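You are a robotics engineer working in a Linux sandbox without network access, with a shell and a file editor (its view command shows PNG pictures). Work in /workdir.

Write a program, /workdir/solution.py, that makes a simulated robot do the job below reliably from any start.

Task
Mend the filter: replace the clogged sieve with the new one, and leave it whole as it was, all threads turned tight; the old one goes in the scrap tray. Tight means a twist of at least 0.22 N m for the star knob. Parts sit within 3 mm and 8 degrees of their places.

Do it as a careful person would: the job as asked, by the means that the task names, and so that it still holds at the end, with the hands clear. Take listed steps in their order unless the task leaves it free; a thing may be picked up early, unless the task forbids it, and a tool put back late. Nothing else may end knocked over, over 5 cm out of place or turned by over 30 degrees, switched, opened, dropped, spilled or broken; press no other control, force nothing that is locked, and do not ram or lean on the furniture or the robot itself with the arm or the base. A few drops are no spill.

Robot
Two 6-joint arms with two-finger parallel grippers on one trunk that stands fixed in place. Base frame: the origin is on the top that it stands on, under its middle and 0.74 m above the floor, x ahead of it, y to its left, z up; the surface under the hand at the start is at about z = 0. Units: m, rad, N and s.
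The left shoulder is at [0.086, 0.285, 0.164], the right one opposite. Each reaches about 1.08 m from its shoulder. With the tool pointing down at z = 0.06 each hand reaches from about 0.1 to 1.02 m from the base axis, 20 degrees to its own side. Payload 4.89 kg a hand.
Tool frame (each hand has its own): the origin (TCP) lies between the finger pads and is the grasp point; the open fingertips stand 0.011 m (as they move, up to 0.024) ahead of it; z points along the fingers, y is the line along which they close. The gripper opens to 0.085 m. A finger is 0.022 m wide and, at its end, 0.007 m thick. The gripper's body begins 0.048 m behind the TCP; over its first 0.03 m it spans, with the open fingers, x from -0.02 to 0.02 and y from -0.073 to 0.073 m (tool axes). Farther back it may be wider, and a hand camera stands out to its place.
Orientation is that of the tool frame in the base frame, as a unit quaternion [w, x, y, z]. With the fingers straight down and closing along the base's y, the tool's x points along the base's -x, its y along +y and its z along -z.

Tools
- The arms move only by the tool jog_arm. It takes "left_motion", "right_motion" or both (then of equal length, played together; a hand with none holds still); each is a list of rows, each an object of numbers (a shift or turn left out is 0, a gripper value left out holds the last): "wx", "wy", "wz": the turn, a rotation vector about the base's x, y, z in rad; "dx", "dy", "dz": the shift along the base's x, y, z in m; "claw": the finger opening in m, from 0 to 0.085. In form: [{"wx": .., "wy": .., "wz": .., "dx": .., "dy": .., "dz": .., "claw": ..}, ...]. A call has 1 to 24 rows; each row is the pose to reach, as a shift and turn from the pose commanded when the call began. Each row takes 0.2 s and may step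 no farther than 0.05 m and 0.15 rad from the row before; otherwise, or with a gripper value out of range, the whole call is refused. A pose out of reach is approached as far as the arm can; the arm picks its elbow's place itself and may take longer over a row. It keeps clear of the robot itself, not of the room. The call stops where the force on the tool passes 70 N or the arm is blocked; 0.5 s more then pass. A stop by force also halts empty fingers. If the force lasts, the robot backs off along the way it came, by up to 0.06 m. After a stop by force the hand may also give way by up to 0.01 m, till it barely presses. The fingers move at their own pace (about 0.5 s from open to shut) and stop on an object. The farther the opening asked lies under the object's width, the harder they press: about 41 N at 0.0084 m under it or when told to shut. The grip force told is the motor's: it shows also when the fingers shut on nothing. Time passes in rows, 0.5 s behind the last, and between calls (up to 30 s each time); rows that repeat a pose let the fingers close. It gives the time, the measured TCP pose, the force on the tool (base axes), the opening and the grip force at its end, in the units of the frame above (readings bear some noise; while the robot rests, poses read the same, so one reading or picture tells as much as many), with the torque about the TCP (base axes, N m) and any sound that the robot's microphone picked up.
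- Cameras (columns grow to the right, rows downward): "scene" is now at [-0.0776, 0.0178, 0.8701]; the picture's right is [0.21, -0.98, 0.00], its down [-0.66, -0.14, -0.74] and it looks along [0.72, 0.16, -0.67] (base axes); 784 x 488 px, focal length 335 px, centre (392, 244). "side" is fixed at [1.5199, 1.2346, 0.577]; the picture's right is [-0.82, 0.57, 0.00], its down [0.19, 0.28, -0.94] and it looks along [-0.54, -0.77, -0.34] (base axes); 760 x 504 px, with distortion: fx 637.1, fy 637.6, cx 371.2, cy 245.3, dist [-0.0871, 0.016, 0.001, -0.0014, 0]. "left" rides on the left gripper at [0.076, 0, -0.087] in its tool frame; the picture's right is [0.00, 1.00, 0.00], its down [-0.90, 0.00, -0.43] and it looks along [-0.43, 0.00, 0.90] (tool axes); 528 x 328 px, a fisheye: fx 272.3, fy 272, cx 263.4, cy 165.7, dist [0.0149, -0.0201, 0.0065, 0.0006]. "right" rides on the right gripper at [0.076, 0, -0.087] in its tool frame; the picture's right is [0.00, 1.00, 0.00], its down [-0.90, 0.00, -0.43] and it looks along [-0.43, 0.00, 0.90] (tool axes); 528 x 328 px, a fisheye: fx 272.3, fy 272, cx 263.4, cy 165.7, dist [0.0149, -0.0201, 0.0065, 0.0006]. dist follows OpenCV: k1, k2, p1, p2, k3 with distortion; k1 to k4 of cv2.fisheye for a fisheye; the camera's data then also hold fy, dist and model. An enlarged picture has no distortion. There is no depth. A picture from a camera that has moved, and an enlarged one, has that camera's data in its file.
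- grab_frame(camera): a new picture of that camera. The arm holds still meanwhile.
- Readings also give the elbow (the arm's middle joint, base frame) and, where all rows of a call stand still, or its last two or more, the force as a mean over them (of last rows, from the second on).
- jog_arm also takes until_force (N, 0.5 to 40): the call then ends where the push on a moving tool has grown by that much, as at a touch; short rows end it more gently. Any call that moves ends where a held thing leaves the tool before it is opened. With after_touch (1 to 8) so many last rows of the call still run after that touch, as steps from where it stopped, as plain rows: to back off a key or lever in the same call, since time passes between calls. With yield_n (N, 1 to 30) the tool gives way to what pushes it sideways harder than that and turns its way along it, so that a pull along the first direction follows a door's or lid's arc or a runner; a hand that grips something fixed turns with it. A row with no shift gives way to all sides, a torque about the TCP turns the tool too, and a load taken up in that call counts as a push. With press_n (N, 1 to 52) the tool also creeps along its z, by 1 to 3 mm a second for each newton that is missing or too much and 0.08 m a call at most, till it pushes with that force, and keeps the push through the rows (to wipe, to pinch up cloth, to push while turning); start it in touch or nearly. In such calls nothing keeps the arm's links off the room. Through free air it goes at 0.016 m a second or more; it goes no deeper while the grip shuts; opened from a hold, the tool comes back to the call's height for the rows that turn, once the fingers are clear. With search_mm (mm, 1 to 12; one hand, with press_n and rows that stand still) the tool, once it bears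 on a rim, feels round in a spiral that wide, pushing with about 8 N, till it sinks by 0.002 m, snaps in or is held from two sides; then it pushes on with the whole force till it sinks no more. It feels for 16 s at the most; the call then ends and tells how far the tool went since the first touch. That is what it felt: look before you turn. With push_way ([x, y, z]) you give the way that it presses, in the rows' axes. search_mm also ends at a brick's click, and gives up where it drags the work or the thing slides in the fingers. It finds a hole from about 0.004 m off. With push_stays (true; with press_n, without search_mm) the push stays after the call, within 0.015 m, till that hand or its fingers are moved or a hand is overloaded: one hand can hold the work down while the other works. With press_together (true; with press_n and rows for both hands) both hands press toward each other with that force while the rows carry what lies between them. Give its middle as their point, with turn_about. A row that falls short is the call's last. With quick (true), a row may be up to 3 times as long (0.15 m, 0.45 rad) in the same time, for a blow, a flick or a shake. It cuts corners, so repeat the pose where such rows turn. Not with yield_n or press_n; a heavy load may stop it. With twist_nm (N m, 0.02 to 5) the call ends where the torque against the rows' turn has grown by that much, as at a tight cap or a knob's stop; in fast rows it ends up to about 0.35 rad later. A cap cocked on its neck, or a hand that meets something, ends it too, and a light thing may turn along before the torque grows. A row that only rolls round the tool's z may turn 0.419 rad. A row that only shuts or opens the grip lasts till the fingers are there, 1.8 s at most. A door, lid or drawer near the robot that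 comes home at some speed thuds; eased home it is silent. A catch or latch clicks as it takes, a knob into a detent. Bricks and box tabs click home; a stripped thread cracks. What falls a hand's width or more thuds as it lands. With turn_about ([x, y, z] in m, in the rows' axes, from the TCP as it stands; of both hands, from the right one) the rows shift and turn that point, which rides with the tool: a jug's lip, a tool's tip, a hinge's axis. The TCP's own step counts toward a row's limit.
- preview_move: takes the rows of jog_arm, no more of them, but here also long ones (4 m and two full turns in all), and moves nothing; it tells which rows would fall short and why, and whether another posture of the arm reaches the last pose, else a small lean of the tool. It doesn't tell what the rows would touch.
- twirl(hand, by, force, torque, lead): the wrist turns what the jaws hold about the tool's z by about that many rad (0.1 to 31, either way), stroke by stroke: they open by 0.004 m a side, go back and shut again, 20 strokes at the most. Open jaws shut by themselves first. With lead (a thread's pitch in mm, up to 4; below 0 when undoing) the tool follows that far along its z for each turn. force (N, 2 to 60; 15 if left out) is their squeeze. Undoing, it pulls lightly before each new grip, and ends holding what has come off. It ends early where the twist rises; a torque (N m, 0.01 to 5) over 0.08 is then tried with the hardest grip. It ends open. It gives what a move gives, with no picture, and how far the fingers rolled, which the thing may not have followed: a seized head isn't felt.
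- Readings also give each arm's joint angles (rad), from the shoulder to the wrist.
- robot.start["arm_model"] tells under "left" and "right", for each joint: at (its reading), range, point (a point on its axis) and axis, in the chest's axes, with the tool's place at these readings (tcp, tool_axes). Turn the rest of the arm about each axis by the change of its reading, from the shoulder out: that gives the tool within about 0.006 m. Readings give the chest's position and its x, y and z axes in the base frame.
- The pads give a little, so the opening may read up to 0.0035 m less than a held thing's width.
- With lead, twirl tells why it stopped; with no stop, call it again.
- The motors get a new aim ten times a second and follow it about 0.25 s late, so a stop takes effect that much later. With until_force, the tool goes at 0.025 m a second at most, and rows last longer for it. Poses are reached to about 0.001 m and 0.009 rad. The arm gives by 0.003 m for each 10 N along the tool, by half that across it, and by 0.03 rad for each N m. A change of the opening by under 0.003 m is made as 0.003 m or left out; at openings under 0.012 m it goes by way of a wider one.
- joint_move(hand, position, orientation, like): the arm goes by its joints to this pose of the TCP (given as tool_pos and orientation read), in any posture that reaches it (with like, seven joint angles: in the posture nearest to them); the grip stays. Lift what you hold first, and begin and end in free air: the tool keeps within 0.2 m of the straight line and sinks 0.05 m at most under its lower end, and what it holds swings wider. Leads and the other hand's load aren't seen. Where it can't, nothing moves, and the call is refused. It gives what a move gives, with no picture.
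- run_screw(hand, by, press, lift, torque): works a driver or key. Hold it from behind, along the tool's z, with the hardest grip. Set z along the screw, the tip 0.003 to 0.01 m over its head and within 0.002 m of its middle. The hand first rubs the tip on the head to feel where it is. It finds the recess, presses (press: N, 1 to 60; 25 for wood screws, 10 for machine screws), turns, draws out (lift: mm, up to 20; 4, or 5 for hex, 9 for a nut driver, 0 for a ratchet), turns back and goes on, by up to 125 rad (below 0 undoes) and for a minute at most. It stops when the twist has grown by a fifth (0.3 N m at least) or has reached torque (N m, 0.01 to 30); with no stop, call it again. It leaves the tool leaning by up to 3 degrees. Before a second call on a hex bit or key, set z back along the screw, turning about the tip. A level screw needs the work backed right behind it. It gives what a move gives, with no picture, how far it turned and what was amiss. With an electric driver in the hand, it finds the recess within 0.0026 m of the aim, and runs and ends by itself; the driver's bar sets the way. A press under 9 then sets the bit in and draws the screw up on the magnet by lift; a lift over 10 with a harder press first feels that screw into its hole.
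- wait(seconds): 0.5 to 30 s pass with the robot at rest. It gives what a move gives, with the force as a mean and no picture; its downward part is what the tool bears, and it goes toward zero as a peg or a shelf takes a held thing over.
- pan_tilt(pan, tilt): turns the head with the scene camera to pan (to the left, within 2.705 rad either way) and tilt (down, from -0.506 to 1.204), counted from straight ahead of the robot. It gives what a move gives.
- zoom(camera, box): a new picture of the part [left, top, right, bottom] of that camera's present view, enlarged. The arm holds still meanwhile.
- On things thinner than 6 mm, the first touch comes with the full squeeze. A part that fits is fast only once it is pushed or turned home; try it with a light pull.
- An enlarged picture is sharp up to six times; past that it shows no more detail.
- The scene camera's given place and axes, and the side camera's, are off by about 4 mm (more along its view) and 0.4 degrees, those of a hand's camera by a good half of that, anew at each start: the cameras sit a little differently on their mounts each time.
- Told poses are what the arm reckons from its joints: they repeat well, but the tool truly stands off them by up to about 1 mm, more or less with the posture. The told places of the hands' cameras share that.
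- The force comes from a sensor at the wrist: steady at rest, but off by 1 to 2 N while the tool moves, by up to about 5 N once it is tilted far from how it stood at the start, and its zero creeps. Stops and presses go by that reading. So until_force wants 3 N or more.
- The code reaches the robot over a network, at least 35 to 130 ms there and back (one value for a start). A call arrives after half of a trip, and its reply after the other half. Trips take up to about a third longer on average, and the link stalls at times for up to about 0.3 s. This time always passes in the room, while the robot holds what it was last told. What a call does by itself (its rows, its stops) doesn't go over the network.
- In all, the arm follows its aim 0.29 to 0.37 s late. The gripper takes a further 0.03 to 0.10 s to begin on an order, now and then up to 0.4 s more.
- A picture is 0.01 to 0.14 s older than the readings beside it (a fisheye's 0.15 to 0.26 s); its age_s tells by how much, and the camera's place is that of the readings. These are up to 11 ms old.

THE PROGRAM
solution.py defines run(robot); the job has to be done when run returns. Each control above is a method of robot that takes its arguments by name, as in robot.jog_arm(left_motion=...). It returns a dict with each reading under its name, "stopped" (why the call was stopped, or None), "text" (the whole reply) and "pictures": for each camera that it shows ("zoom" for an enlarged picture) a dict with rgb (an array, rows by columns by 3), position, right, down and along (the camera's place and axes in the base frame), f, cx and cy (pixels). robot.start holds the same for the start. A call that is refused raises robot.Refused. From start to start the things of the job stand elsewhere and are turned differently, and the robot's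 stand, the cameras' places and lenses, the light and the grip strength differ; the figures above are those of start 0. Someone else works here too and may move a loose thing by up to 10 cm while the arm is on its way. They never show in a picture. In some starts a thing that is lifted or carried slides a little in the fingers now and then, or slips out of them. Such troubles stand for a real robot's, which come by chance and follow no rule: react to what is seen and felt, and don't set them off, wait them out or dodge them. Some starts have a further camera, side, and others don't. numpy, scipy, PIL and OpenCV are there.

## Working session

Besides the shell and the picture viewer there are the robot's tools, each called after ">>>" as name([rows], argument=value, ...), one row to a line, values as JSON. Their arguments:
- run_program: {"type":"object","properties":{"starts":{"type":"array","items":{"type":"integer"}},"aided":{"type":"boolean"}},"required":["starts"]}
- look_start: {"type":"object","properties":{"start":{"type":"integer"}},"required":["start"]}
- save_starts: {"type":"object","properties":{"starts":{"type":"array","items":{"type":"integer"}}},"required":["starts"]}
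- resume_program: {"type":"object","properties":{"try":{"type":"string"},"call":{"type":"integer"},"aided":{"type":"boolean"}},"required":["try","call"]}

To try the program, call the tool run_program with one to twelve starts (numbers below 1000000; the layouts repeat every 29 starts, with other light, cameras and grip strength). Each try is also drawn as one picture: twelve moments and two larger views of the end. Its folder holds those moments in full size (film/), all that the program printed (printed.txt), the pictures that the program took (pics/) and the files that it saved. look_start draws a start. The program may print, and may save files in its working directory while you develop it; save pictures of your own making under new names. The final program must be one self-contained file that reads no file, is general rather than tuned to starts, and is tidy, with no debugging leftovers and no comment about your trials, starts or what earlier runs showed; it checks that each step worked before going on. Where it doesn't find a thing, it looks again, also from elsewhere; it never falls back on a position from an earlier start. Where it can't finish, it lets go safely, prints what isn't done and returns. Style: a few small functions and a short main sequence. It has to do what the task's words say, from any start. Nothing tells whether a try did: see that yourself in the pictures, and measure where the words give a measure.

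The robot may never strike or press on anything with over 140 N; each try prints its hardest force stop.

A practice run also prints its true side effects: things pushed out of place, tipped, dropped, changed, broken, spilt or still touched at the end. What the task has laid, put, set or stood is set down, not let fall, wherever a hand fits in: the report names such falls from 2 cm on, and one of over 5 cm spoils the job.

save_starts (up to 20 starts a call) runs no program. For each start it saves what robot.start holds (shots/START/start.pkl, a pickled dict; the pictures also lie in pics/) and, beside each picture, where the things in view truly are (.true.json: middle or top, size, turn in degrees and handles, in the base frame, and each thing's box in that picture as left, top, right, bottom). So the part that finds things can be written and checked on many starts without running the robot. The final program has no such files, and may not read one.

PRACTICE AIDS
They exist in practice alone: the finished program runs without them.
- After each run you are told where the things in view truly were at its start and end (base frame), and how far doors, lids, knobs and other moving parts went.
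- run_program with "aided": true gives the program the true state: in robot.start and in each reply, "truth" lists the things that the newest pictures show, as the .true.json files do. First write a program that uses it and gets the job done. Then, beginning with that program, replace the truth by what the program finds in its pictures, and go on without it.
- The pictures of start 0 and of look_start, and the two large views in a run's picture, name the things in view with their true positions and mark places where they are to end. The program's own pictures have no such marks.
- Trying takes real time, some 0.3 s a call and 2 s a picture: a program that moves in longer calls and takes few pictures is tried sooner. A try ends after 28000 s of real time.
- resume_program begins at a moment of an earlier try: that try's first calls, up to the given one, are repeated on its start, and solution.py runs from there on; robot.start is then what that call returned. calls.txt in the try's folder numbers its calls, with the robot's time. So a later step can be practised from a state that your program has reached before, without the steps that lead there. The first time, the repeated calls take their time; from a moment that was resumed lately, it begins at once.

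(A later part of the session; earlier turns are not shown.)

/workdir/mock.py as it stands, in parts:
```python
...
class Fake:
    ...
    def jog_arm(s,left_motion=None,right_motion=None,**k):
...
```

>>> run_program(starts=[1001,1012,1023,1034,1045,1056,1067,1078,1089,1100,1111,1124])

```text
start 1001: the program ran to its end; ended at 703 s after 251 calls; force stops 0; side effects: none; picture: runs/023_start1001/film.png
truly, at the start (base frame, m): new sieve middle [0.843, 0.03, 0.026], turned -95.0 degrees; coarse strainer middle [0.86, 0.26, 0.075], turned 90.0 degrees; splash baffle middle [0.86, 0.26, 0.093], turned 90.0 degrees; filter lid middle [0.86, 0.26, 0.099], turned 90.0 degrees; star knob middle [0.86, 0.26, 0.131], turned 90.0 degrees; scrap tray top [0.971, 0.493, 0.004], turned 85.0 degrees; mask box middle [0.48, -0.24, 0.04], turned 94.0 degrees; leaflet middle [0.596, 0.169, 0.133], turned 72.0 degrees
truly, at the end (base frame, m): new sieve middle [0.858, 0.261, 0.04], turned -95.0 degrees; coarse strainer middle [0.858, 0.261, 0.075], turned 93.0 degrees; splash baffle middle [0.858, 0.261, 0.093], turned 90.0 degrees; filter lid middle [0.858, 0.261, 0.099], turned 91.0 degrees; star knob middle [0.857, 0.26, 0.131], turned 71.0 degrees; clogged sieve middle [0.973, 0.493, 0.03], turned 130.0 degrees; scrap tray top [0.971, 0.493, 0.004], turned 85.0 degrees; pumice tub middle [0.286, -0.51, 0.05], turned -70.0 degrees
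The new sieve is in, the filter is shut tight and the clogged sieve is in the scrap tray.

start 1012: the program ran to its end; ended at 784 s after 265 calls; force stops 0; side effects: none; picture: runs/023_start1012/film.png
truly, at the start (base frame, m): new sieve middle [0.983, 0.053, 0.026], turned -80.0 degrees; coarse strainer middle [0.86, 0.21, 0.075], turned 90.0 degrees; splash baffle middle [0.86, 0.21, 0.093], turned 90.0 degrees; filter lid middle [0.86, 0.21, 0.099], turned 90.0 degrees; star knob middle [0.86, 0.21, 0.131], turned 90.0 degrees; scrap tray top [0.923, 0.434, 0.004], turned 83.0 degrees; leaflet middle [0.61, 0.203, 0.133], turned 110.0 degrees; mask box middle [0.48, -0.29, 0.04], turned 94.0 degrees; suction filter middle [0.86, 0.21, 0.067], turned 90.0 degrees
truly, at the end (base frame, m): new sieve middle [0.858, 0.211, 0.04], turned -80.0 degrees; coarse strainer middle [0.858, 0.21, 0.075], turned 90.0 degrees; splash baffle middle [0.858, 0.21, 0.093], turned 91.0 degrees; filter lid middle [0.858, 0.21, 0.099], turned 89.0 degrees; star knob middle [0.858, 0.211, 0.131], turned 66.0 degrees; clogged sieve middle [0.924, 0.433, 0.03], turned 130.0 degrees; scrap tray top [0.923, 0.434, 0.004], turned 83.0 degrees; mask box middle [0.48, -0.29, 0.04], turned 94.0 degrees; pumice tub middle [0.286, -0.56, 0.05], turned -70.0 degrees
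The new sieve is in, the filter is shut tight and the clogged sieve is in the scrap tray.

start 1023: the program ran to its end; ended at 845 s after 306 calls; force stops 0; side effects: none; picture: runs/023_start1023/film.png
truly, at the start (base frame, m): new sieve middle [0.907, 0.065, 0.026], turned 59.0 degrees; coarse strainer middle [0.86, 0.21, 0.075], turned 90.0 degrees; splash baffle middle [0.86, 0.21, 0.093], turned 90.0 degrees; filter lid middle [0.86, 0.21, 0.099], turned 90.0 degrees; star knob middle [0.86, 0.21, 0.131], turned 90.0 degrees; scrap tray top [0.85, 0.505, 0.004], turned 53.0 degrees; leaflet middle [0.538, 0.217, 0.133], turned 89.0 degrees; mask box middle [0.48, -0.29, 0.04], turned 94.0 degrees
truly, at the end (base frame, m): new sieve middle [0.858, 0.211, 0.04], turned 58.0 degrees; coarse strainer middle [0.858, 0.211, 0.075], turned 89.0 degrees; splash baffle middle [0.858, 0.211, 0.093], turned 90.0 degrees; filter lid middle [0.859, 0.211, 0.099], turned 70.0 degrees; star knob middle [0.858, 0.211, 0.131], turned -50.0 degrees; clogged sieve middle [0.85, 0.506, 0.03], turned 90.0 degrees; scrap tray top [0.85, 0.505, 0.004], turned 53.0 degrees; mask box middle [0.48, -0.29, 0.04], turned 94.0 degrees; pumice tub middle [0.286, -0.56, 0.05], turned -70.0 degrees
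Setback: the fingers missed the new sieve.
Setback: there is no room to take the new sieve.
The new sieve is in, the filter is shut tight and the clogged sieve is in the scrap tray.

start 1034: the program ran to its end; ended at 823 s after 284 calls; force stops 0; side effects: none; picture: runs/023_start1034/film.png
truly, at the start (base frame, m): new sieve middle [0.876, -0.102, 0.026], turned -100.0 degrees; coarse strainer middle [0.86, 0.21, 0.075], turned 90.0 degrees; splash baffle middle [0.86, 0.21, 0.093], turned 90.0 degrees; filter lid middle [0.86, 0.21, 0.099], turned 90.0 degrees; star knob middle [0.86, 0.21, 0.131], turned 90.0 degrees; scrap tray top [0.902, 0.51, 0.004], turned 93.0 degrees; leaflet middle [0.605, 0.336, 0.133], turned 91.0 degrees; mask box middle [0.48, -0.29, 0.04], turned 94.0 degrees
truly, at the end (base frame, m): new sieve middle [0.858, 0.21, 0.04], turned -62.0 degrees; coarse strainer middle [0.858, 0.211, 0.075], turned 109.0 degrees; splash baffle middle [0.858, 0.21, 0.093], turned 70.0 degrees; filter lid middle [0.858, 0.21, 0.099], turned 90.0 degrees; star knob middle [0.858, 0.21, 0.131], turned 70.0 degrees; clogged sieve middle [0.904, 0.51, 0.03], turned 90.0 degrees; scrap tray top [0.902, 0.51, 0.004], turned 93.0 degrees; leaflet middle [0.605, 0.336, 0.133], turned 91.0 degrees; mask box middle [0.48, -0.29, 0.04], turned 94.0 degrees; pumice tub middle [0.286, -0.56, 0.05], turned -70.0 degrees
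Setback: the fingers missed the star knob.
The new sieve is in, the filter is shut tight and the clogged sieve is in the scrap tray.

start 1045: the program ran to its end; ended at 797 s after 279 calls; force stops 0; side effects: none; picture: runs/023_start1045/film.png
truly, at the start (base frame, m): new sieve middle [1.003, 0.014, 0.026], turned 44.0 degrees; coarse strainer middle [0.86, 0.21, 0.075], turned 90.0 degrees; splash baffle middle [0.86, 0.21, 0.093], turned 90.0 degrees; filter lid middle [0.86, 0.21, 0.099], turned 90.0 degrees; star knob middle [0.86, 0.21, 0.131], turned 90.0 degrees; scrap tray top [0.946, 0.415, 0.004], turned 71.0 degrees; leaflet middle [0.564, 0.295, 0.133], turned 74.0 degrees; mask box middle [0.48, -0.29, 0.04], turned 94.0 degrees
truly, at the end (base frame, m): new sieve middle [0.856, 0.209, 0.04], turned 62.0 degrees; coarse strainer middle [0.857, 0.209, 0.075], turned 108.0 degrees; splash baffle middle [0.856, 0.209, 0.093], turned 66.0 degrees; filter lid middle [0.856, 0.209, 0.099], turned 69.0 degrees; star knob middle [0.856, 0.209, 0.131], turned 110.0 degrees; clogged sieve middle [0.947, 0.415, 0.03], turned 132.0 degrees; scrap tray top [0.946, 0.415, 0.004], turned 71.0 degrees; mask box middle [0.48, -0.29, 0.04], turned 94.0 degrees; pumice tub middle [0.286, -0.56, 0.05], turned -70.0 degrees
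The new sieve is in, the filter is shut tight and the clogged sieve is in the scrap tray.

start 1056: the program ran to its end; ended at 777 s after 265 calls; force stops 0; side effects: none; picture: runs/023_start1056/film.png
truly, at the start (base frame, m): new sieve middle [0.88, 0.029, 0.026], turned -86.0 degrees; splash baffle middle [0.86, 0.21, 0.093], turned 90.0 degrees; filter lid middle [0.86, 0.21, 0.099], turned 90.0 degrees; star knob middle [0.86, 0.21, 0.131], turned 90.0 degrees; scrap tray top [0.824, 0.417, 0.004], turned 53.0 degrees; leaflet middle [0.579, 0.253, 0.133], turned 77.0 degrees; mask box middle [0.48, -0.29, 0.04], turned 94.0 degrees; scrap tray middle [0.824, 0.417, 0.014], turned 53.0 degrees
truly, at the end (base frame, m): new sieve middle [0.858, 0.21, 0.04], turned -82.0 degrees; coarse strainer middle [0.858, 0.211, 0.075], turned 63.0 degrees; splash baffle middle [0.858, 0.21, 0.093], turned 129.0 degrees; filter lid middle [0.858, 0.211, 0.099], turned 89.0 degrees; star knob middle [0.857, 0.21, 0.131], turned -69.0 degrees; clogged sieve middle [0.824, 0.418, 0.03], turned 90.0 degrees; scrap tray top [0.824, 0.417, 0.004], turned 53.0 degrees; mask box middle [0.48, -0.29, 0.04], turned 94.0 degrees; pumice tub middle [0.286, -0.56, 0.05], turned -70.0 degrees
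The new sieve is in, the filter is shut tight and the clogged sieve is in the scrap tray.

start 1067: the program ran to its end; ended at 791 s after 268 calls; force stops 0; side effects: none; picture: runs/023_start1067/film.png
truly, at the start (base frame, m): new sieve middle [0.857, -0.007, 0.026], turned 8.0 degrees; coarse strainer middle [0.86, 0.21, 0.075], turned 90.0 degrees; splash baffle middle [0.86, 0.21, 0.093], turned 90.0 degrees; filter lid middle [0.86, 0.21, 0.099], turned 90.0 degrees; star knob middle [0.86, 0.21, 0.131], turned 90.0 degrees; scrap tray top [0.83, 0.439, 0.004], turned 71.0 degrees; leaflet middle [0.581, 0.123, 0.133], turned 88.0 degrees; mask box middle [0.48, -0.29, 0.04], turned 94.0 degrees
truly, at the end (base frame, m): new sieve middle [0.858, 0.21, 0.04], turned 8.0 degrees; coarse strainer middle [0.858, 0.21, 0.075], turned 110.0 degrees; splash baffle middle [0.858, 0.21, 0.093], turned -111.0 degrees; filter lid middle [0.858, 0.21, 0.099], turned 70.0 degrees; star knob middle [0.858, 0.21, 0.131], turned -54.0 degrees; clogged sieve middle [0.832, 0.438, 0.03], turned 69.0 degrees; scrap tray top [0.83, 0.439, 0.004], turned 71.0 degrees; mask box middle [0.48, -0.29, 0.04], turned 94.0 degrees; pumice tub middle [0.286, -0.56, 0.05], turned -70.0 degrees
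The new sieve is in, the filter is shut tight and the clogged sieve is in the scrap tray.

start 1078: the program ran to its end; ended at 841 s after 280 calls; force stops 0; side effects: none; picture: runs/023_start1078/film.png
truly, at the start (base frame, m): new sieve middle [0.999, 0.019, 0.026], turned -8.0 degrees; coarse strainer middle [0.86, 0.21, 0.075], turned 90.0 degrees; splash baffle middle [0.86, 0.21, 0.093], turned 90.0 degrees; filter lid middle [0.86, 0.21, 0.099], turned 90.0 degrees; star knob middle [0.86, 0.21, 0.131], turned 90.0 degrees; scrap tray top [0.878, 0.429, 0.004], turned 72.0 degrees; mask box middle [0.48, -0.29, 0.04], turned 94.0 degrees; leaflet middle [0.571, 0.159, 0.133], turned 100.0 degrees
truly, at the end (base frame, m): new sieve middle [0.858, 0.21, 0.04], turned 12.0 degrees; coarse strainer middle [0.858, 0.21, 0.075], turned 91.0 degrees; splash baffle middle [0.858, 0.21, 0.093], turned 90.0 degrees; filter lid middle [0.858, 0.21, 0.099], turned 70.0 degrees; star knob middle [0.858, 0.21, 0.131], turned -148.0 degrees; clogged sieve middle [0.88, 0.429, 0.03], turned 90.0 degrees; scrap tray top [0.878, 0.429, 0.004], turned 72.0 degrees; mask box middle [0.48, -0.29, 0.04], turned 94.0 degrees; pumice tub middle [0.286, -0.56, 0.05], turned -70.0 degrees
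The new sieve is in, the filter is shut tight and the clogged sieve is in the scrap tray.

start 1089: the program ran to its end; ended at 801 s after 267 calls; force stops 0; side effects: none; picture: runs/023_start1089/film.png
truly, at the start (base frame, m): new sieve middle [0.825, 0.037, 0.026], turned -154.0 degrees; coarse strainer middle [0.86, 0.21, 0.075], turned 90.0 degrees; splash baffle middle [0.86, 0.21, 0.093], turned 90.0 degrees; filter lid middle [0.86, 0.21, 0.099], turned 90.0 degrees; star knob middle [0.86, 0.21, 0.131], turned 90.0 degrees; scrap tray top [0.816, 0.405, 0.004], turned 121.0 degrees; leaflet middle [0.52, 0.259, 0.133], turned 93.0 degrees; scrap tray middle [0.816, 0.405, 0.014], turned 121.0 degrees; mask box middle [0.48, -0.29, 0.04], turned 94.0 degrees; suction filter middle [0.86, 0.21, 0.067], turned 90.0 degrees
truly, at the end (base frame, m): new sieve middle [0.857, 0.21, 0.04], turned -155.0 degrees; coarse strainer middle [0.857, 0.209, 0.075], turned 91.0 degrees; splash baffle middle [0.857, 0.21, 0.093], turned 89.0 degrees; filter lid middle [0.857, 0.209, 0.099], turned 88.0 degrees; star knob middle [0.857, 0.21, 0.131], turned -80.0 degrees; clogged sieve middle [0.815, 0.407, 0.03], turned 90.0 degrees; scrap tray top [0.816, 0.405, 0.004], turned 121.0 degrees; mask box middle [0.48, -0.29, 0.04], turned 94.0 degrees; pumice tub middle [0.286, -0.56, 0.05], turned -70.0 degrees
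The new sieve is in, the filter is shut tight and the clogged sieve is in the scrap tray.

start 1100: the program ran to its end; ended at 762 s after 261 calls; force stops 0; side effects: none; picture: runs/023_start1100/film.png
truly, at the start (base frame, m): new sieve middle [0.817, -0.013, 0.026], turned 122.0 degrees; coarse strainer middle [0.86, 0.21, 0.075], turned 90.0 degrees; splash baffle middle [0.86, 0.21, 0.093], turned 90.0 degrees; filter lid middle [0.86, 0.21, 0.099], turned 90.0 degrees; star knob middle [0.86, 0.21, 0.131], turned 90.0 degrees; scrap tray top [0.905, 0.428, 0.004], turned 89.0 degrees; leaflet middle [0.607, 0.078, 0.133], turned 83.0 degrees; mask box middle [0.48, -0.29, 0.04], turned 94.0 degrees; scrap tray middle [0.905, 0.428, 0.014], turned 89.0 degrees; suction filter middle [0.86, 0.21, 0.067], turned 90.0 degrees
truly, at the end (base frame, m): new sieve middle [0.857, 0.209, 0.04], turned 122.0 degrees; coarse strainer middle [0.857, 0.209, 0.075], turned 110.0 degrees; splash baffle middle [0.858, 0.21, 0.093], turned 70.0 degrees; filter lid middle [0.858, 0.21, 0.099], turned 91.0 degrees; star knob middle [0.857, 0.21, 0.131], turned 65.0 degrees; clogged sieve middle [0.906, 0.428, 0.03], turned 90.0 degrees; scrap tray top [0.905, 0.428, 0.004], turned 89.0 degrees; mask box middle [0.48, -0.29, 0.04], turned 94.0 degrees; pumice tub middle [0.286, -0.56, 0.05], turned -70.0 degrees
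The new sieve is in, the filter is shut tight and the clogged sieve is in the scrap tray.

start 1111: the program ran to its end; ended at 892 s after 310 calls; force stops 0; side effects: none; picture: runs/023_start1111/film.png
truly, at the start (base frame, m): new sieve middle [0.864, 0.008, 0.026], turned -124.0 degrees; coarse strainer middle [0.86, 0.21, 0.075], turned 90.0 degrees; splash baffle middle [0.86, 0.21, 0.093], turned 90.0 degrees; filter lid middle [0.86, 0.21, 0.099], turned 90.0 degrees; star knob middle [0.86, 0.21, 0.131], turned 90.0 degrees; scrap tray top [0.847, 0.462, 0.004], turned 73.0 degrees; leaflet middle [0.572, 0.334, 0.133], turned 73.0 degrees; mask box middle [0.48, -0.29, 0.04], turned 94.0 degrees; scrap tray middle [0.847, 0.462, 0.014], turned 73.0 degrees; suction filter middle [0.86, 0.21, 0.067], turned 90.0 degrees
truly, at the end (base frame, m): new sieve middle [0.856, 0.21, 0.04], turned -144.0 degrees; coarse strainer middle [0.857, 0.21, 0.075], turned 93.0 degrees; splash baffle middle [0.857, 0.209, 0.093], turned 93.0 degrees; filter lid middle [0.857, 0.209, 0.099], turned 90.0 degrees; star knob middle [0.857, 0.21, 0.131], turned -111.0 degrees; clogged sieve middle [0.848, 0.462, 0.03], turned 90.0 degrees; scrap tray top [0.847, 0.462, 0.004], turned 73.0 degrees; mask box middle [0.48, -0.29, 0.04], turned 94.0 degrees; pumice tub middle [0.286, -0.56, 0.05], turned -70.0 degrees; leaflet middle [0.572, 0.334, 0.133], turned 73.0 degrees
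Setback: the fingers missed the new sieve.
Setback: there is no room to take the new sieve.
The new sieve is in, the filter is shut tight and the clogged sieve is in the scrap tray.

start 1124: the program ran to its end; ended at 778 s after 274 calls; force stops 0; side effects: none; picture: runs/023_start1124/film.png
truly, at the start (base frame, m): new sieve middle [0.814, 0.029, 0.026], turned -141.0 degrees; coarse strainer middle [0.86, 0.26, 0.075], turned 90.0 degrees; splash baffle middle [0.86, 0.26, 0.093], turned 90.0 degrees; filter lid middle [0.86, 0.26, 0.099], turned 90.0 degrees; star knob middle [0.86, 0.26, 0.131], turned 90.0 degrees; scrap tray top [0.855, 0.485, 0.004], turned 122.0 degrees; leaflet middle [0.627, 0.299, 0.133], turned 97.0 degrees; mask box middle [0.48, -0.24, 0.04], turned 94.0 degrees
truly, at the end (base frame, m): new sieve middle [0.858, 0.261, 0.04], turned -140.0 degrees; coarse strainer middle [0.858, 0.261, 0.075], turned 150.0 degrees; splash baffle middle [0.858, 0.26, 0.093], turned -111.0 degrees; filter lid middle [0.859, 0.26, 0.099], turned 51.0 degrees; star knob middle [0.858, 0.26, 0.131], turned -150.0 degrees; clogged sieve middle [0.855, 0.485, 0.03], turned 69.0 degrees; scrap tray top [0.855, 0.485, 0.004], turned 122.0 degrees; pumice tub middle [0.286, -0.51, 0.05], turned -70.0 degrees
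The new sieve is in, the filter is shut tight and the clogged sieve is in the scrap tray.
```

View /workdir/runs/023_start1111/film.png

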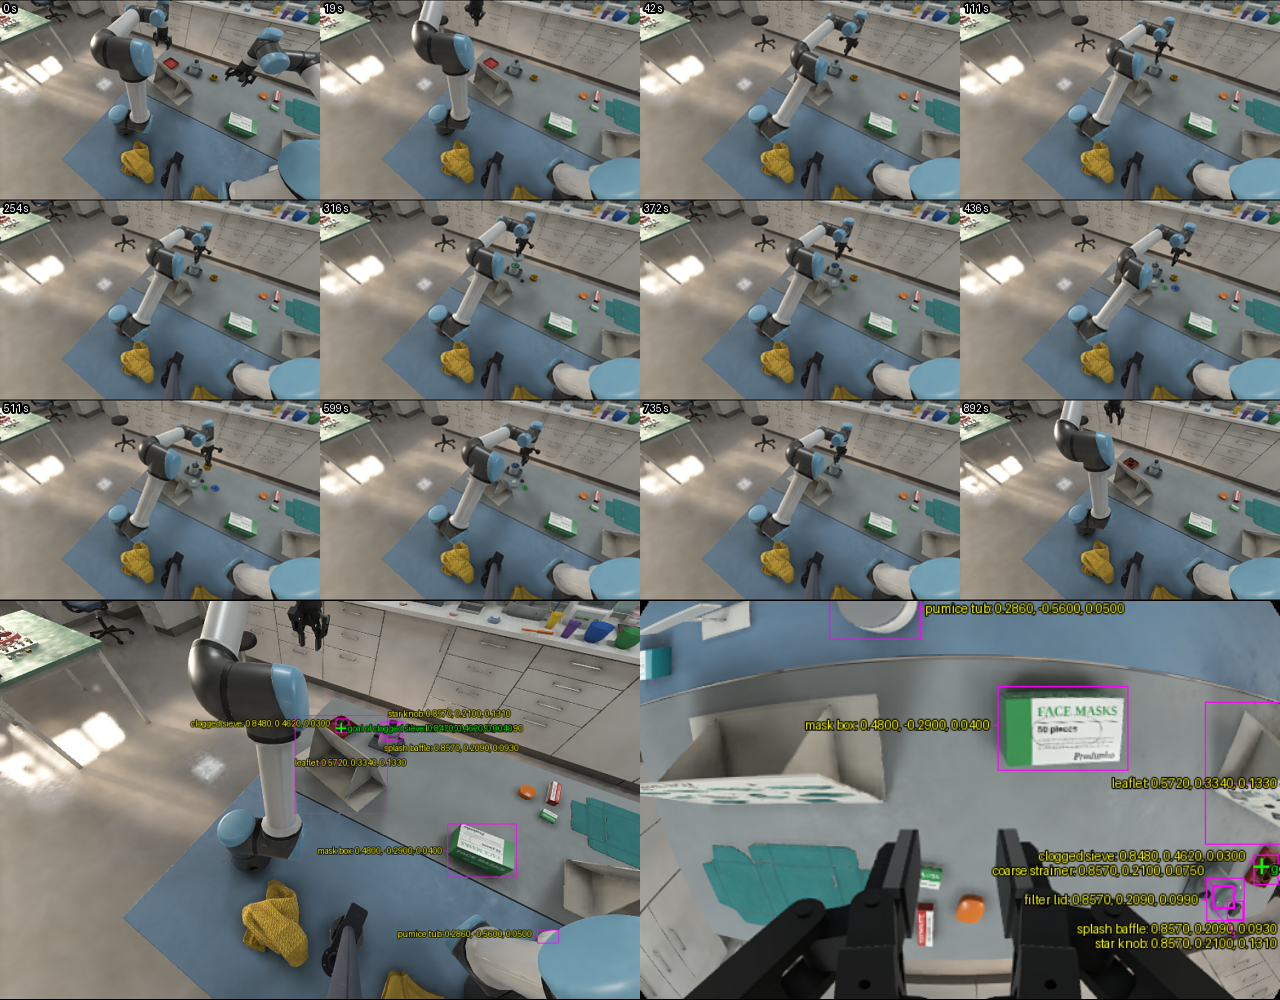

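```bash
cd /workdir && ls runs/023_start1111 | head; for d in runs/023_*; do echo $d; grep -i twirl $d/calls.txt | cut -c1-220 | tail -3; done
```

```text
calls.txt
film
film.png
pics
printed.txt
solution.py
runs/023_start1001
228 613.0 s twirl
237 673.6 s twirl
246 696.0 s twirl
runs/023_start1012
242 687.6 s twirl
251 752.9 s twirl
260 775.8 s twirl
runs/023_start1023
283 752.4 s twirl
292 815.2 s twirl
301 837.5 s twirl
runs/023_start1034
261 730.9 s twirl
270 793.0 s twirl
279 815.6 s twirl
runs/023_start1045
256 706.3 s twirl
265 766.6 s twirl
274 788.9 s twirl
runs/023_start1056
242 685.7 s twirl
251 746.4 s twirl
260 768.5 s twirl
runs/023_start1067
245 696.1 s twirl
254 760.1 s twirl
263 782.1 s twirl
runs/023_start1078
257 744.4 s twirl
266 810.3 s twirl
275 833.2 s twirl
runs/023_start1089
244 700.0 s twirl
253 762.0 s twirl
262 794.1 s twirl
runs/023_start1100
238 669.6 s twirl
247 732.3 s twirl
256 754.0 s twirl
runs/023_start1111
287 797.0 s twirl
296 859.9 s twirl
305 884.2 s twirl
runs/023_start1124
251 689.1 s twirl
260 749.3 s twirl
269 771.1 s twirl
```

```bash
cd /workdir && for d in runs/022_*; do grep -i "twirl" $d/log.txt | tail -1 | cut -c1-420; done; ls runs/023_start1111/pics | tail -4; cat pic.py
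```

```text
332_zoom.json
332_zoom.png
341_zoom.json
341_zoom.png
import sys
exec(open('data.py').read())
ims=[]
for a in sys.argv[1:]:
    d,n=a.split(':');R=records('runs/'+d);r=[r for r in R if r['n']==int(n)][0];ims.append(Image.open(r['file'][:-5]+'.png').convert('RGB').resize((440,440)))
W=Image.new('RGB',(440*len(ims),440))
for i,m in enumerate(ims): W.paste(m,(440*i,0))
W.save('view/a.png')
```

```bash
cd /workdir && d=$(ls -d runs/022_* | head -1); tail -14 $d/log.txt | cut -c1-400; echo; for d in runs/022_*; do grep -i "torque" $d/log.txt | tail -1 | cut -c1-330; done
python3 - <<'E'
import glob
from PIL import Image
ds=sorted(glob.glob('/workdir/runs/023_*'))
W=Image.new('RGB',(1280,960))
for i,d in enumerate(ds):
    f=sorted(glob.glob(d+'/pics/*_zoom.png'))[-1]
    W.paste(Image.open(f).convert('RGB').resize((320,320)),(320*(i%4),320*(i//4)))
W.save('/workdir/view/ends023.png')
E
```

```text
273 789 LOC star knob [0.8576 0.2094 0.1202 0.0192 0.    ] [0.99, 0.84, 0.84] moved 0 err [-0.4 -0.6 -0.3] tilt 0
273 789 >> grasp star knob
274 791 jog l 1 [0.8275 0.1576 0.2403] [-2.092  0.002  0.001] [-0.6, 1.1, -0.6] 0.01 0.0511  
275 792 jog l 3 [0.8603 0.2097 0.1864] [-2.083 -0.005 -0.003] [-0.7, 0.2, -0.7] 0.01 0.0511  
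276 795 jog l 9 [0.8592 0.2103 0.1461] [-2.067  0.     0.007] [-0.6, 1.1, 0.3] 0.03 0.0511  
276 795 low -0.1 0.0
277 797 jog l 1 [0.8583 0.2107 0.1465] [-2.067  0.001  0.005] [-5.2, 3.8, 1.4] 0.05 0.0359  
278 809 twi l 0 [0.8584 0.2107 0.1465] [-2.25   0.     0.004] [-1.0, 0.4, -1.1] 0.01 0.0538 the twist at the wrist rose to the torque asked for {'fingers rolled': 0.0, 'strokes': 2}
279 810 jog l 2 [0.8583 0.2107 0.1849] [-2.25   0.     0.004] [-0.4, 0.9, -0.9] 0.0 0.0538  
280 812 jog l 3 [0.8272 0.1576 0.2399] [-2.094 -0.001 -0.003] [-0.9, 1.0, -0.8] -0.01 0.0538  
281 812 jog l 1 [0.8273 0.1578 0.2398] [-2.094 -0.002 -0.001] [-0.8, 1.1, -0.7] 0.0 0.0538  
282 812 LOC star knob [ 0.8572  0.2097  0.1202 -0.1729  0.    ] [0.99, 0.84, 0.84] moved 1 err [-0.8 -0.3 -0.3] tilt 0
283 818 jog l 20 [0.6504 0.5199 0.4806] [-0.002 -0.004 -0.002] [-1.0, 0.5, -0.2] 0.0 0.0538  
283 818 other scores []

278 809 twi l 0 [0.8584 0.2107 0.1465] [-2.25   0.     0.004] [-1.0, 0.4, -1.1] 0.01 0.0538 the twist at the wrist rose to the torque asked for {'fingers rolled': 0.0, 'strokes': 2}
267 792 twi l 0 [0.858  0.2102 0.1453] [-1.872 -0.002 -0.001] [-0.1, 0.1, -0.3] 0.0 0.054 the twist at the wrist rose to the torque asked for {'fingers rolled': 0.0, 'strokes': 2}
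259 776 twi l 0 [0.8581 0.2111 0.1472] [-2.244  0.001 -0.002] [-0.8, -0.4, 0.1] -0.01 0.054 the twist at the wrist rose to the torque asked for {'fingers rolled': 0.14, 'strokes': 2}
255 763 twi l 0 [0.857  0.2093 0.1459] [-1.939  0.005 -0.004] [0.1, -0.2, -0.9] 0.0 0.0541 the twist at the wrist rose to the torque asked for {'fingers rolled': 0.122, 'strokes': 2}
266 806 twi l 0 [0.8581 0.2097 0.1459] [-1.872  0.006 -0.001] [-0.2, -1.0, 0.0] -0.03 0.054 the twist at the wrist rose to the torque asked for {'fingers rolled': 0.0, 'strokes': 2}
283 812 twi l 0 [0.8574 0.2102 0.1467] [-1.543 -0.001  0.001] [0.2, 0.9, 0.1] -0.01 0.054 the twist at the wrist rose to the torque asked for {'fingers rolled': 0.0, 'strokes': 2}
273 786 twi l 0 [0.8535 0.2099 0.1473] [-2.345 -0.01  -0.002] [0.5, 0.2, 0.0] 0.0 0.054 the twist at the wrist rose to the torque asked for {'fingers rolled': 0.14, 'strokes': 2}
276 760 twi l 0 [0.8578 0.2101 0.1458] [-1.872  0.     0.   ] [-0.7, 0.7, 0.1] 0.02 0.054 the twist at the wrist rose to the torque asked for {'fingers rolled': 0.0, 'strokes': 2}
257 742 twi l 0 [0.8587 0.2123 0.1457] [-2.213  0.004 -0.003] [0.2, -0.7, 1.0] 0.0 0.054 the twist at the wrist rose to the torque asked for {'fingers rolled': 0.017, 'strokes': 2}
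284 817 twi l 0 [0.8577 0.2115 0.1465] [-2.344 -0.001 -0.009] [0.2, 0.9, 0.0] 0.01 0.054 the twist at the wrist rose to the torque asked for {'fingers rolled': 0.122, 'strokes': 2}
273 809 twi l 0 [0.8571 0.2095 0.1465] [-1.897  0.004 -0.002] [-0.2, 0.1, -0.4] 0.0 0.054 the twist at the wrist rose to the torque asked for {'fingers rolled': 0.14, 'strokes': 2}
301 880 twi l 0 [0.8573 0.2101 0.1466] [-2.153  0.002  0.001] [1.1, 0.9, -0.4] -0.01 0.054 the twist at the wrist rose to the torque asked for {'fingers rolled': 0.314, 'strokes': 2}
```

View /workdir/view/ends023.png

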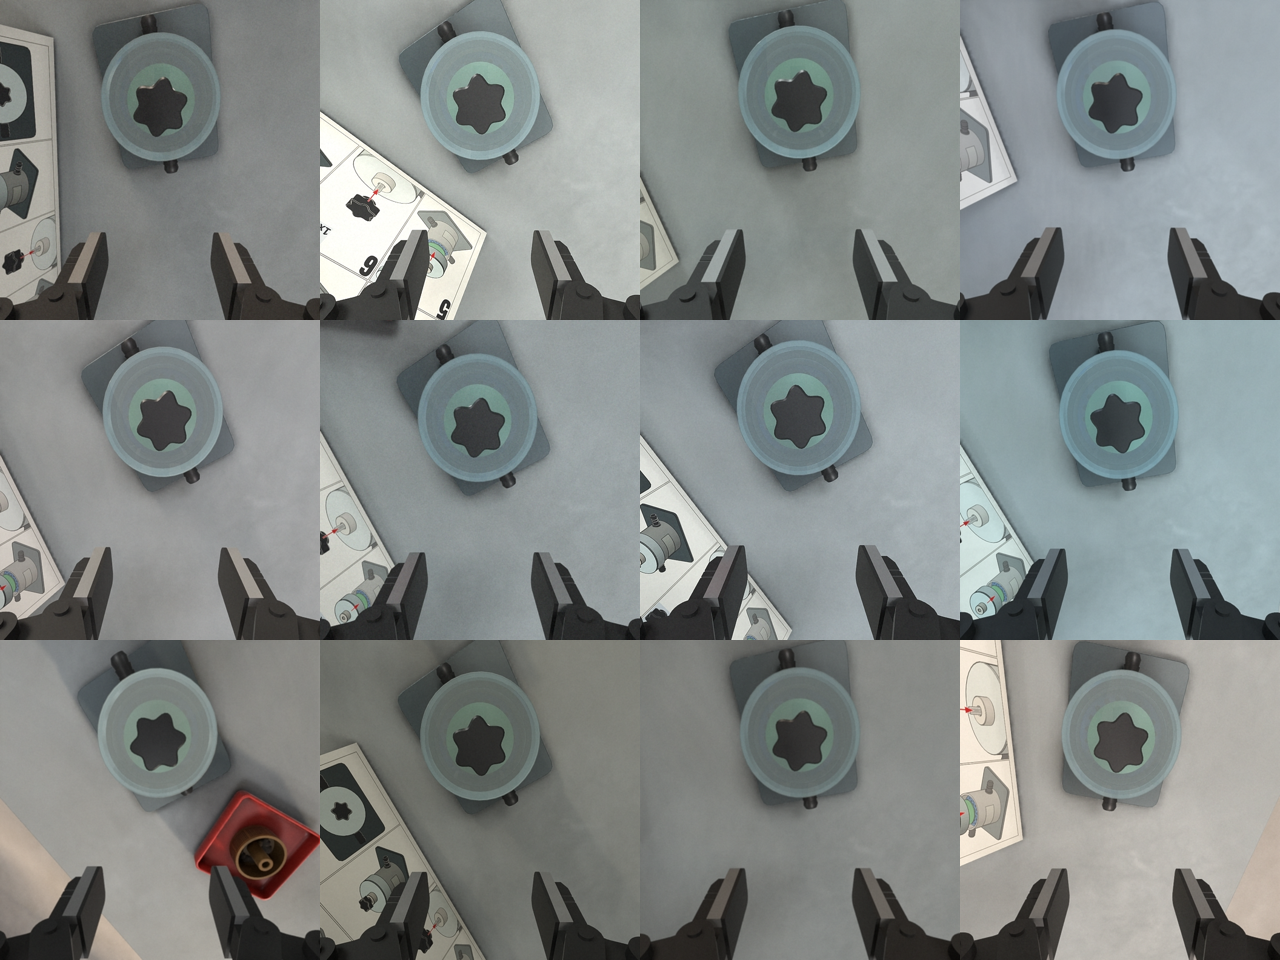

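```bash
cd /workdir && for d in $(ls -d runs/022_* | head -6); do echo $d; grep " twi " $d/log.txt | tail -3 | cut -c1-260; done
```

```text
runs/022_start137
260 723 twi l 0 [0.8579 0.2098 0.149 ] [-2.093 -0.006  0.003] [-0.3, 0.2, -1.0] 0.01 0.0538  {'fingers rolled': 12.566, 'strokes': 5}
269 786 twi l 0 [0.8574 0.2096 0.1476] [-2.09   0.002  0.001] [-0.7, 1.0, -0.5] 0.0 0.0538  {'fingers rolled': 12.566, 'strokes': 5}
278 809 twi l 0 [0.8584 0.2107 0.1465] [-2.25   0.     0.004] [-1.0, 0.4, -1.1] 0.01 0.0538 the twist at the wrist rose to the torque asked for {'fingers rolled': 0.0, 'strokes': 2}
runs/022_start142
249 707 twi l 0 [0.8584 0.2102 0.15  ] [-1.748  0.     0.003] [-0.3, -0.6, -0.3] 0.01 0.0543  {'fingers rolled': 12.566, 'strokes': 5}
258 769 twi l 0 [0.8578 0.2103 0.1464] [-1.751  0.002  0.007] [-0.5, -0.3, -0.2] 0.01 0.054  {'fingers rolled': 12.566, 'strokes': 5}
267 792 twi l 0 [0.858  0.2102 0.1453] [-1.872 -0.002 -0.001] [-0.1, 0.1, -0.3] 0.0 0.054 the twist at the wrist rose to the torque asked for {'fingers rolled': 0.0, 'strokes': 2}
runs/022_start143
241 691 twi l 0 [0.8583 0.2102 0.1497] [-2.074 -0.006  0.01 ] [-0.5, -0.7, 0.2] 0.0 0.054  {'fingers rolled': 12.566, 'strokes': 5}
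250 753 twi l 0 [0.8579 0.2106 0.1467] [-2.058  0.013  0.006] [-1.0, -0.7, 0.2] -0.02 0.054  {'fingers rolled': 12.566, 'strokes': 5}
259 776 twi l 0 [0.8581 0.2111 0.1472] [-2.244  0.001 -0.002] [-0.8, -0.4, 0.1] -0.01 0.054 the twist at the wrist rose to the torque asked for {'fingers rolled': 0.14, 'strokes': 2}
runs/022_start144
237 676 twi l 0 [0.8581 0.2097 0.1485] [-1.748  0.004  0.008] [-0.2, 0.5, -0.9] 0.01 0.0541  {'fingers rolled': 12.566, 'strokes': 5}
246 740 twi l 0 [0.8574 0.2104 0.1468] [-1.731 -0.018  0.011] [0.3, -0.2, -1.5] 0.0 0.0541  {'fingers rolled': 12.566, 'strokes': 5}
255 763 twi l 0 [0.857  0.2093 0.1459] [-1.939  0.005 -0.004] [0.1, -0.2, -0.9] 0.0 0.0541 the twist at the wrist rose to the torque asked for {'fingers rolled': 0.122, 'strokes': 2}
runs/022_start200
248 722 twi l 0 [0.859  0.2099 0.1492] [-1.739  0.004 -0.002] [-0.3, -0.8, 0.1] -0.01 0.054  {'fingers rolled': 12.566, 'strokes': 5}
257 783 twi l 0 [0.8583 0.2101 0.147 ] [-1.734 -0.008  0.004] [-0.5, -0.7, 0.2] -0.02 0.054  {'fingers rolled': 12.566, 'strokes': 5}
266 806 twi l 0 [0.8581 0.2097 0.1459] [-1.872  0.006 -0.001] [-0.2, -1.0, 0.0] -0.03 0.054 the twist at the wrist rose to the torque asked for {'fingers rolled': 0.0, 'strokes': 2}
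runs/022_start311
265 728 twi l 0 [0.8577 0.2113 0.1502] [-1.407 -0.01   0.006] [0.3, 1.3, 0.4] -0.01 0.054  {'fingers rolled': 12.566, 'strokes': 5}
274 790 twi l 0 [0.8576 0.212  0.1477] [-1.399 -0.01   0.006] [0.4, 0.9, 0.5] -0.01 0.054  {'fingers rolled': 12.566, 'strokes': 5}
283 812 twi l 0 [0.8574 0.2102 0.1467] [-1.543 -0.001  0.001] [0.2, 0.9, 0.1] -0.01 0.054 the twist at the wrist rose to the torque asked for {'fingers rolled': 0.0, 'strokes': 2}
```

```bash
cd /workdir && cp solution.py final_backup.py && cat > solution.py <<'E'
import numpy as np
def knob(r):
    for t in r.get("truth") or []:
        if "knob" in str(t.get("name")): return {k: t[k] for k in t if k in ("turn","turned","middle","turn_deg")} or t
def run(robot):
    r = robot.jog_arm(left_motion=[{"claw": 0.0}]*3)
    r = robot.wait(seconds=1)
    m0 = r["left_moment"][2]
    print("grip", r["left_finger_gap"], r["left_moment"], knob(r))
    for sign, limit in ((-1, 0.24), (1, 0.6)):
        for i in range(30):
            robot.jog_arm(left_motion=[{"wz": sign*0.01}]*2)
            r = robot.wait(seconds=0.5)
            m = r["left_moment"][2]-m0
            print(sign, i, round(r["left_joint angles"][6],3), round(m,3), knob(r))
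            if sign<0 and abs(m) > limit: break
    robot.jog_arm(left_motion=[{"claw": 0.055}]*3)
E
```

```text
(no output)
```

>>> resume_program(try="023_start1001", call=246, aided=true)

```text
start 1001: the program ran to its end; ended at 783 s after 81 calls; force stops 0; side effects: none; picture: runs/024_start1001/film.png
truly, at the start (base frame, m): new sieve middle [0.843, 0.03, 0.026], turned -95.0 degrees; coarse strainer middle [0.86, 0.26, 0.075], turned 90.0 degrees; splash baffle middle [0.86, 0.26, 0.093], turned 90.0 degrees; filter lid middle [0.86, 0.26, 0.099], turned 90.0 degrees; star knob middle [0.86, 0.26, 0.131], turned 90.0 degrees; scrap tray top [0.971, 0.493, 0.004], turned 85.0 degrees; mask box middle [0.48, -0.24, 0.04], turned 94.0 degrees; leaflet middle [0.596, 0.169, 0.133], turned 72.0 degrees
truly, at the end (base frame, m): new sieve middle [0.857, 0.261, 0.04], turned -93.0 degrees; coarse strainer middle [0.857, 0.261, 0.075], turned 94.0 degrees; splash baffle middle [0.858, 0.261, 0.093], turned 92.0 degrees; filter lid middle [0.858, 0.261, 0.099], turned 93.0 degrees; star knob middle [0.857, 0.26, 0.131], turned 84.0 degrees; clogged sieve middle [0.973, 0.493, 0.03], turned 130.0 degrees; scrap tray top [0.971, 0.493, 0.004], turned 85.0 degrees; suction filter middle [0.857, 0.26, 0.067], turned 92.0 degrees; leaflet middle [0.596, 0.169, 0.133], turned 72.0 degrees; scrap tray middle [0.971, 0.493, 0.014], turned 85.0 degrees; pumice tub middle [0.286, -0.51, 0.05], turned -70.0 degrees
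12, 0.141]}
1 14 -1.787 0.03 {'name': 'star knob', 'centre': [0.857, 0.26, 0.131], 'size': [0.041, 0.036, 0.021], 'yaw': 75.0, 'tilt': 0, 'foot_top_z': [0.12, 0.141]}
1 15 -1.784 0.01 {'name': 'star knob', 'centre': [0.857, 0.26, 0.131], 'size': [0.041, 0.036, 0.021], 'yaw': 76.0, 'tilt': 0, 'foot_top_z': [0.12, 0.141]}
1 16 -1.777 -0.07 {'name': 'star knob', 'centre': [0.857, 0.26, 0.131], 'size': [0.041, 0.036, 0.021], 'yaw': 76.0, 'tilt': 0, 'foot_top_z': [0.12, 0.141]}
1 17 -1.766 0.04 {'name': 'star knob', 'centre': [0.857, 0.26, 0.131], 'size': [0.041, 0.036, 0.021], 'yaw': 77.0, 'tilt': 0, 'foot_top_z': [0.12, 0.141]}
1 18 -1.756 -0.07 {'name': 'star knob', 'centre': [0.857, 0.26, 0.131], 'size': [0.041, 0.036, 0.021], 'yaw': 77.0, 'tilt': 0, 'foot_top_z': [0.12, 0.141]}
1 19 -1.745 -0.08 {'name': 'star knob', 'centre': [0.857, 0.26, 0.131], 'size': [0.041, 0.036, 0.021], 'yaw': 78.0, 'tilt': 0, 'foot_top_z': [0.12, 0.141]}
1 20 -1.733 -0.05 {'name': 'star knob', 'centre': [0.857, 0.26, 0.131], 'size': [0.041, 0.036, 0.021], 'yaw': 79.0, 'tilt': 0, 'foot_top_z': [0.12, 0.141]}
1 21 -1.721 0.03 {'name': 'star knob', 'centre': [0.857, 0.26, 0.131], 'size': [0.041, 0.036, 0.021], 'yaw': 79.0, 'tilt': 0, 'foot_top_z': [0.12, 0.141]}
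1 22 -1.712 -0.06 {'name': 'star knob', 'centre': [0.857, 0.26, 0.131], 'size': [0.041, 0.036, 0.021], 'yaw': 80.0, 'tilt': 0, 'foot_top_z': [0.12, 0.141]}
1 23 -1.707 0.02 {'name': 'star knob', 'centre': [0.857, 0.26, 0.131], 'size': [0.041, 0.036, 0.021], 'yaw': 80.0, 'tilt': 0, 'foot_top_z': [0.12, 0.141]}
1 24 -1.689 -0.02 {'name': 'star knob', 'centre': [0.857, 0.26, 0.131], 'size': [0.041, 0.036, 0.021], 'yaw': 81.0, 'tilt': 0, 'foot_top_z': [0.12, 0.141]}
1 25 -1.682 -0.06 {'name': 'star knob', 'centre': [0.857, 0.26, 0.131], 'size': [0.041, 0.036, 0.021], 'yaw': 81.0, 'tilt': 0, 'foot_top_z': [0.12, 0.141]}
1 26 -1.674 -0.07 {'name': 'star knob', 'centre': [0.857, 0.26, 0.131], 'size': [0.041, 0.036, 0.021], 'yaw': 82.0, 'tilt': 0, 'foot_top_z': [0.12, 0.141]}
1 27 -1.662 0.04 {'name': 'star knob', 'centre': [0.857, 0.26, 0.131], 'size': [0.041, 0.036, 0.021], 'yaw': 83.0, 'tilt': 0, 'foot_top_z': [0.12, 0.141]}
1 28 -1.653 0.1 {'name': 'star knob', 'centre': [0.857, 0.26, 0.131], 'size': [0.041, 0.036, 0.021], 'yaw': 83.0, 'tilt': 0, 'foot_top_z': [0.12, 0.141]}
1 29 -1.642 -0.07 {'name': 'star knob', 'centre': [0.857, 0.26, 0.131], 'size': [0.041, 0.036, 0.021], 'yaw': 84.0, 'tilt': 0, 'foot_top_z': [0.12, 0.141]}
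```

```bash
cd /workdir && cp final_backup.py solution.py && cmp solution.py runs/023_start1001/solution.py && echo restored; sed -e "s/{'name.*'yaw': / yaw /" -e "s/, 'tilt.*//" runs/024_start1001/printed.txt
```

```text
restored
grip 0.036 [-0.29, -0.06, -0.01]  yaw 71.0
-1 0 -1.859 0.09  yaw 71.0
-1 1 -1.864 0.12  yaw 70.0
-1 2 -1.876 0.22  yaw 70.0
-1 3 -1.881 0.16  yaw 70.0
-1 4 -1.897 0.08  yaw 69.0
-1 5 -1.902 0.19  yaw 69.0
-1 6 -1.916 0.21  yaw 68.0
-1 7 -1.922 0.14  yaw 68.0
-1 8 -1.936 0.28  yaw 67.0
1 0 -1.932 0.02  yaw 67.0
1 1 -1.927 -0.16  yaw 68.0
1 2 -1.913 -0.16  yaw 68.0
1 3 -1.902 -0.02  yaw 69.0
1 4 -1.894 0.0  yaw 69.0
1 5 -1.878 -0.01  yaw 70.0
1 6 -1.873 -0.02  yaw 70.0
1 7 -1.866 -0.09  yaw 71.0
1 8 -1.848 0.05  yaw 72.0
1 9 -1.843 -0.11  yaw 72.0
1 10 -1.834 -0.05  yaw 73.0
1 11 -1.819 -0.06  yaw 74.0
1 12 -1.812 -0.08  yaw 74.0
1 13 -1.805 0.01  yaw 74.0
1 14 -1.787 0.03  yaw 75.0
1 15 -1.784 0.01  yaw 76.0
1 16 -1.777 -0.07  yaw 76.0
1 17 -1.766 0.04  yaw 77.0
1 18 -1.756 -0.07  yaw 77.0
1 19 -1.745 -0.08  yaw 78.0
1 20 -1.733 -0.05  yaw 79.0
1 21 -1.721 0.03  yaw 79.0
1 22 -1.712 -0.06  yaw 80.0
1 23 -1.707 0.02  yaw 80.0
1 24 -1.689 -0.02  yaw 81.0
1 25 -1.682 -0.06  yaw 81.0
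1 26 -1.674 -0.07  yaw 82.0
1 27 -1.662 0.04  yaw 83.0
1 28 -1.653 0.1  yaw 83.0
1 29 -1.642 -0.07  yaw 84.0
```

```bash
cd /workdir && mkdir -p probes && cat > probes/p2.py <<'E'
import numpy as np
def yaws(r):
    return {t["name"].split()[-1]: t["yaw"] for t in r.get("truth") or [] if t["name"] in ("star knob","suction filter","filter lid","new sieve")}
def mean(robot, n=8):
    rs=[robot.wait(seconds=0.5) for _ in range(n)]
    return np.mean([r["left_moment"] for r in rs],0), np.std([r["left_moment"][2] for r in rs]), np.mean([r["left_ft_force"] for r in rs],0), rs[-1]
def run(robot):
    print(robot.start["text"][:900])
    m,s,f,r=mean(robot); print("open",m.round(3),s.round(3),f.round(1),yaws(r)); m0=m[2]
    robot.jog_arm(left_motion=[{"claw": 0.0}]*3)
    m,s,f,r=mean(robot); print("grip",m.round(3),s.round(3),f.round(1),yaws(r))
    for sign, n in ((-1, 14), (1, 22)):
        for i in range(n):
            robot.jog_arm(left_motion=[{"wz": sign*0.0175}]*2)
            m,s,f,r=mean(robot,6)
            print(sign, i, round(np.degrees(r["left_joint angles"][6]),1), "Mz", round(m[2]-m0,3), f.round(1), yaws(r))
    robot.jog_arm(left_motion=[{"claw": 0.055}]*3)
E
cp probes/p2.py solution.py
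```

```text
(no output)
```

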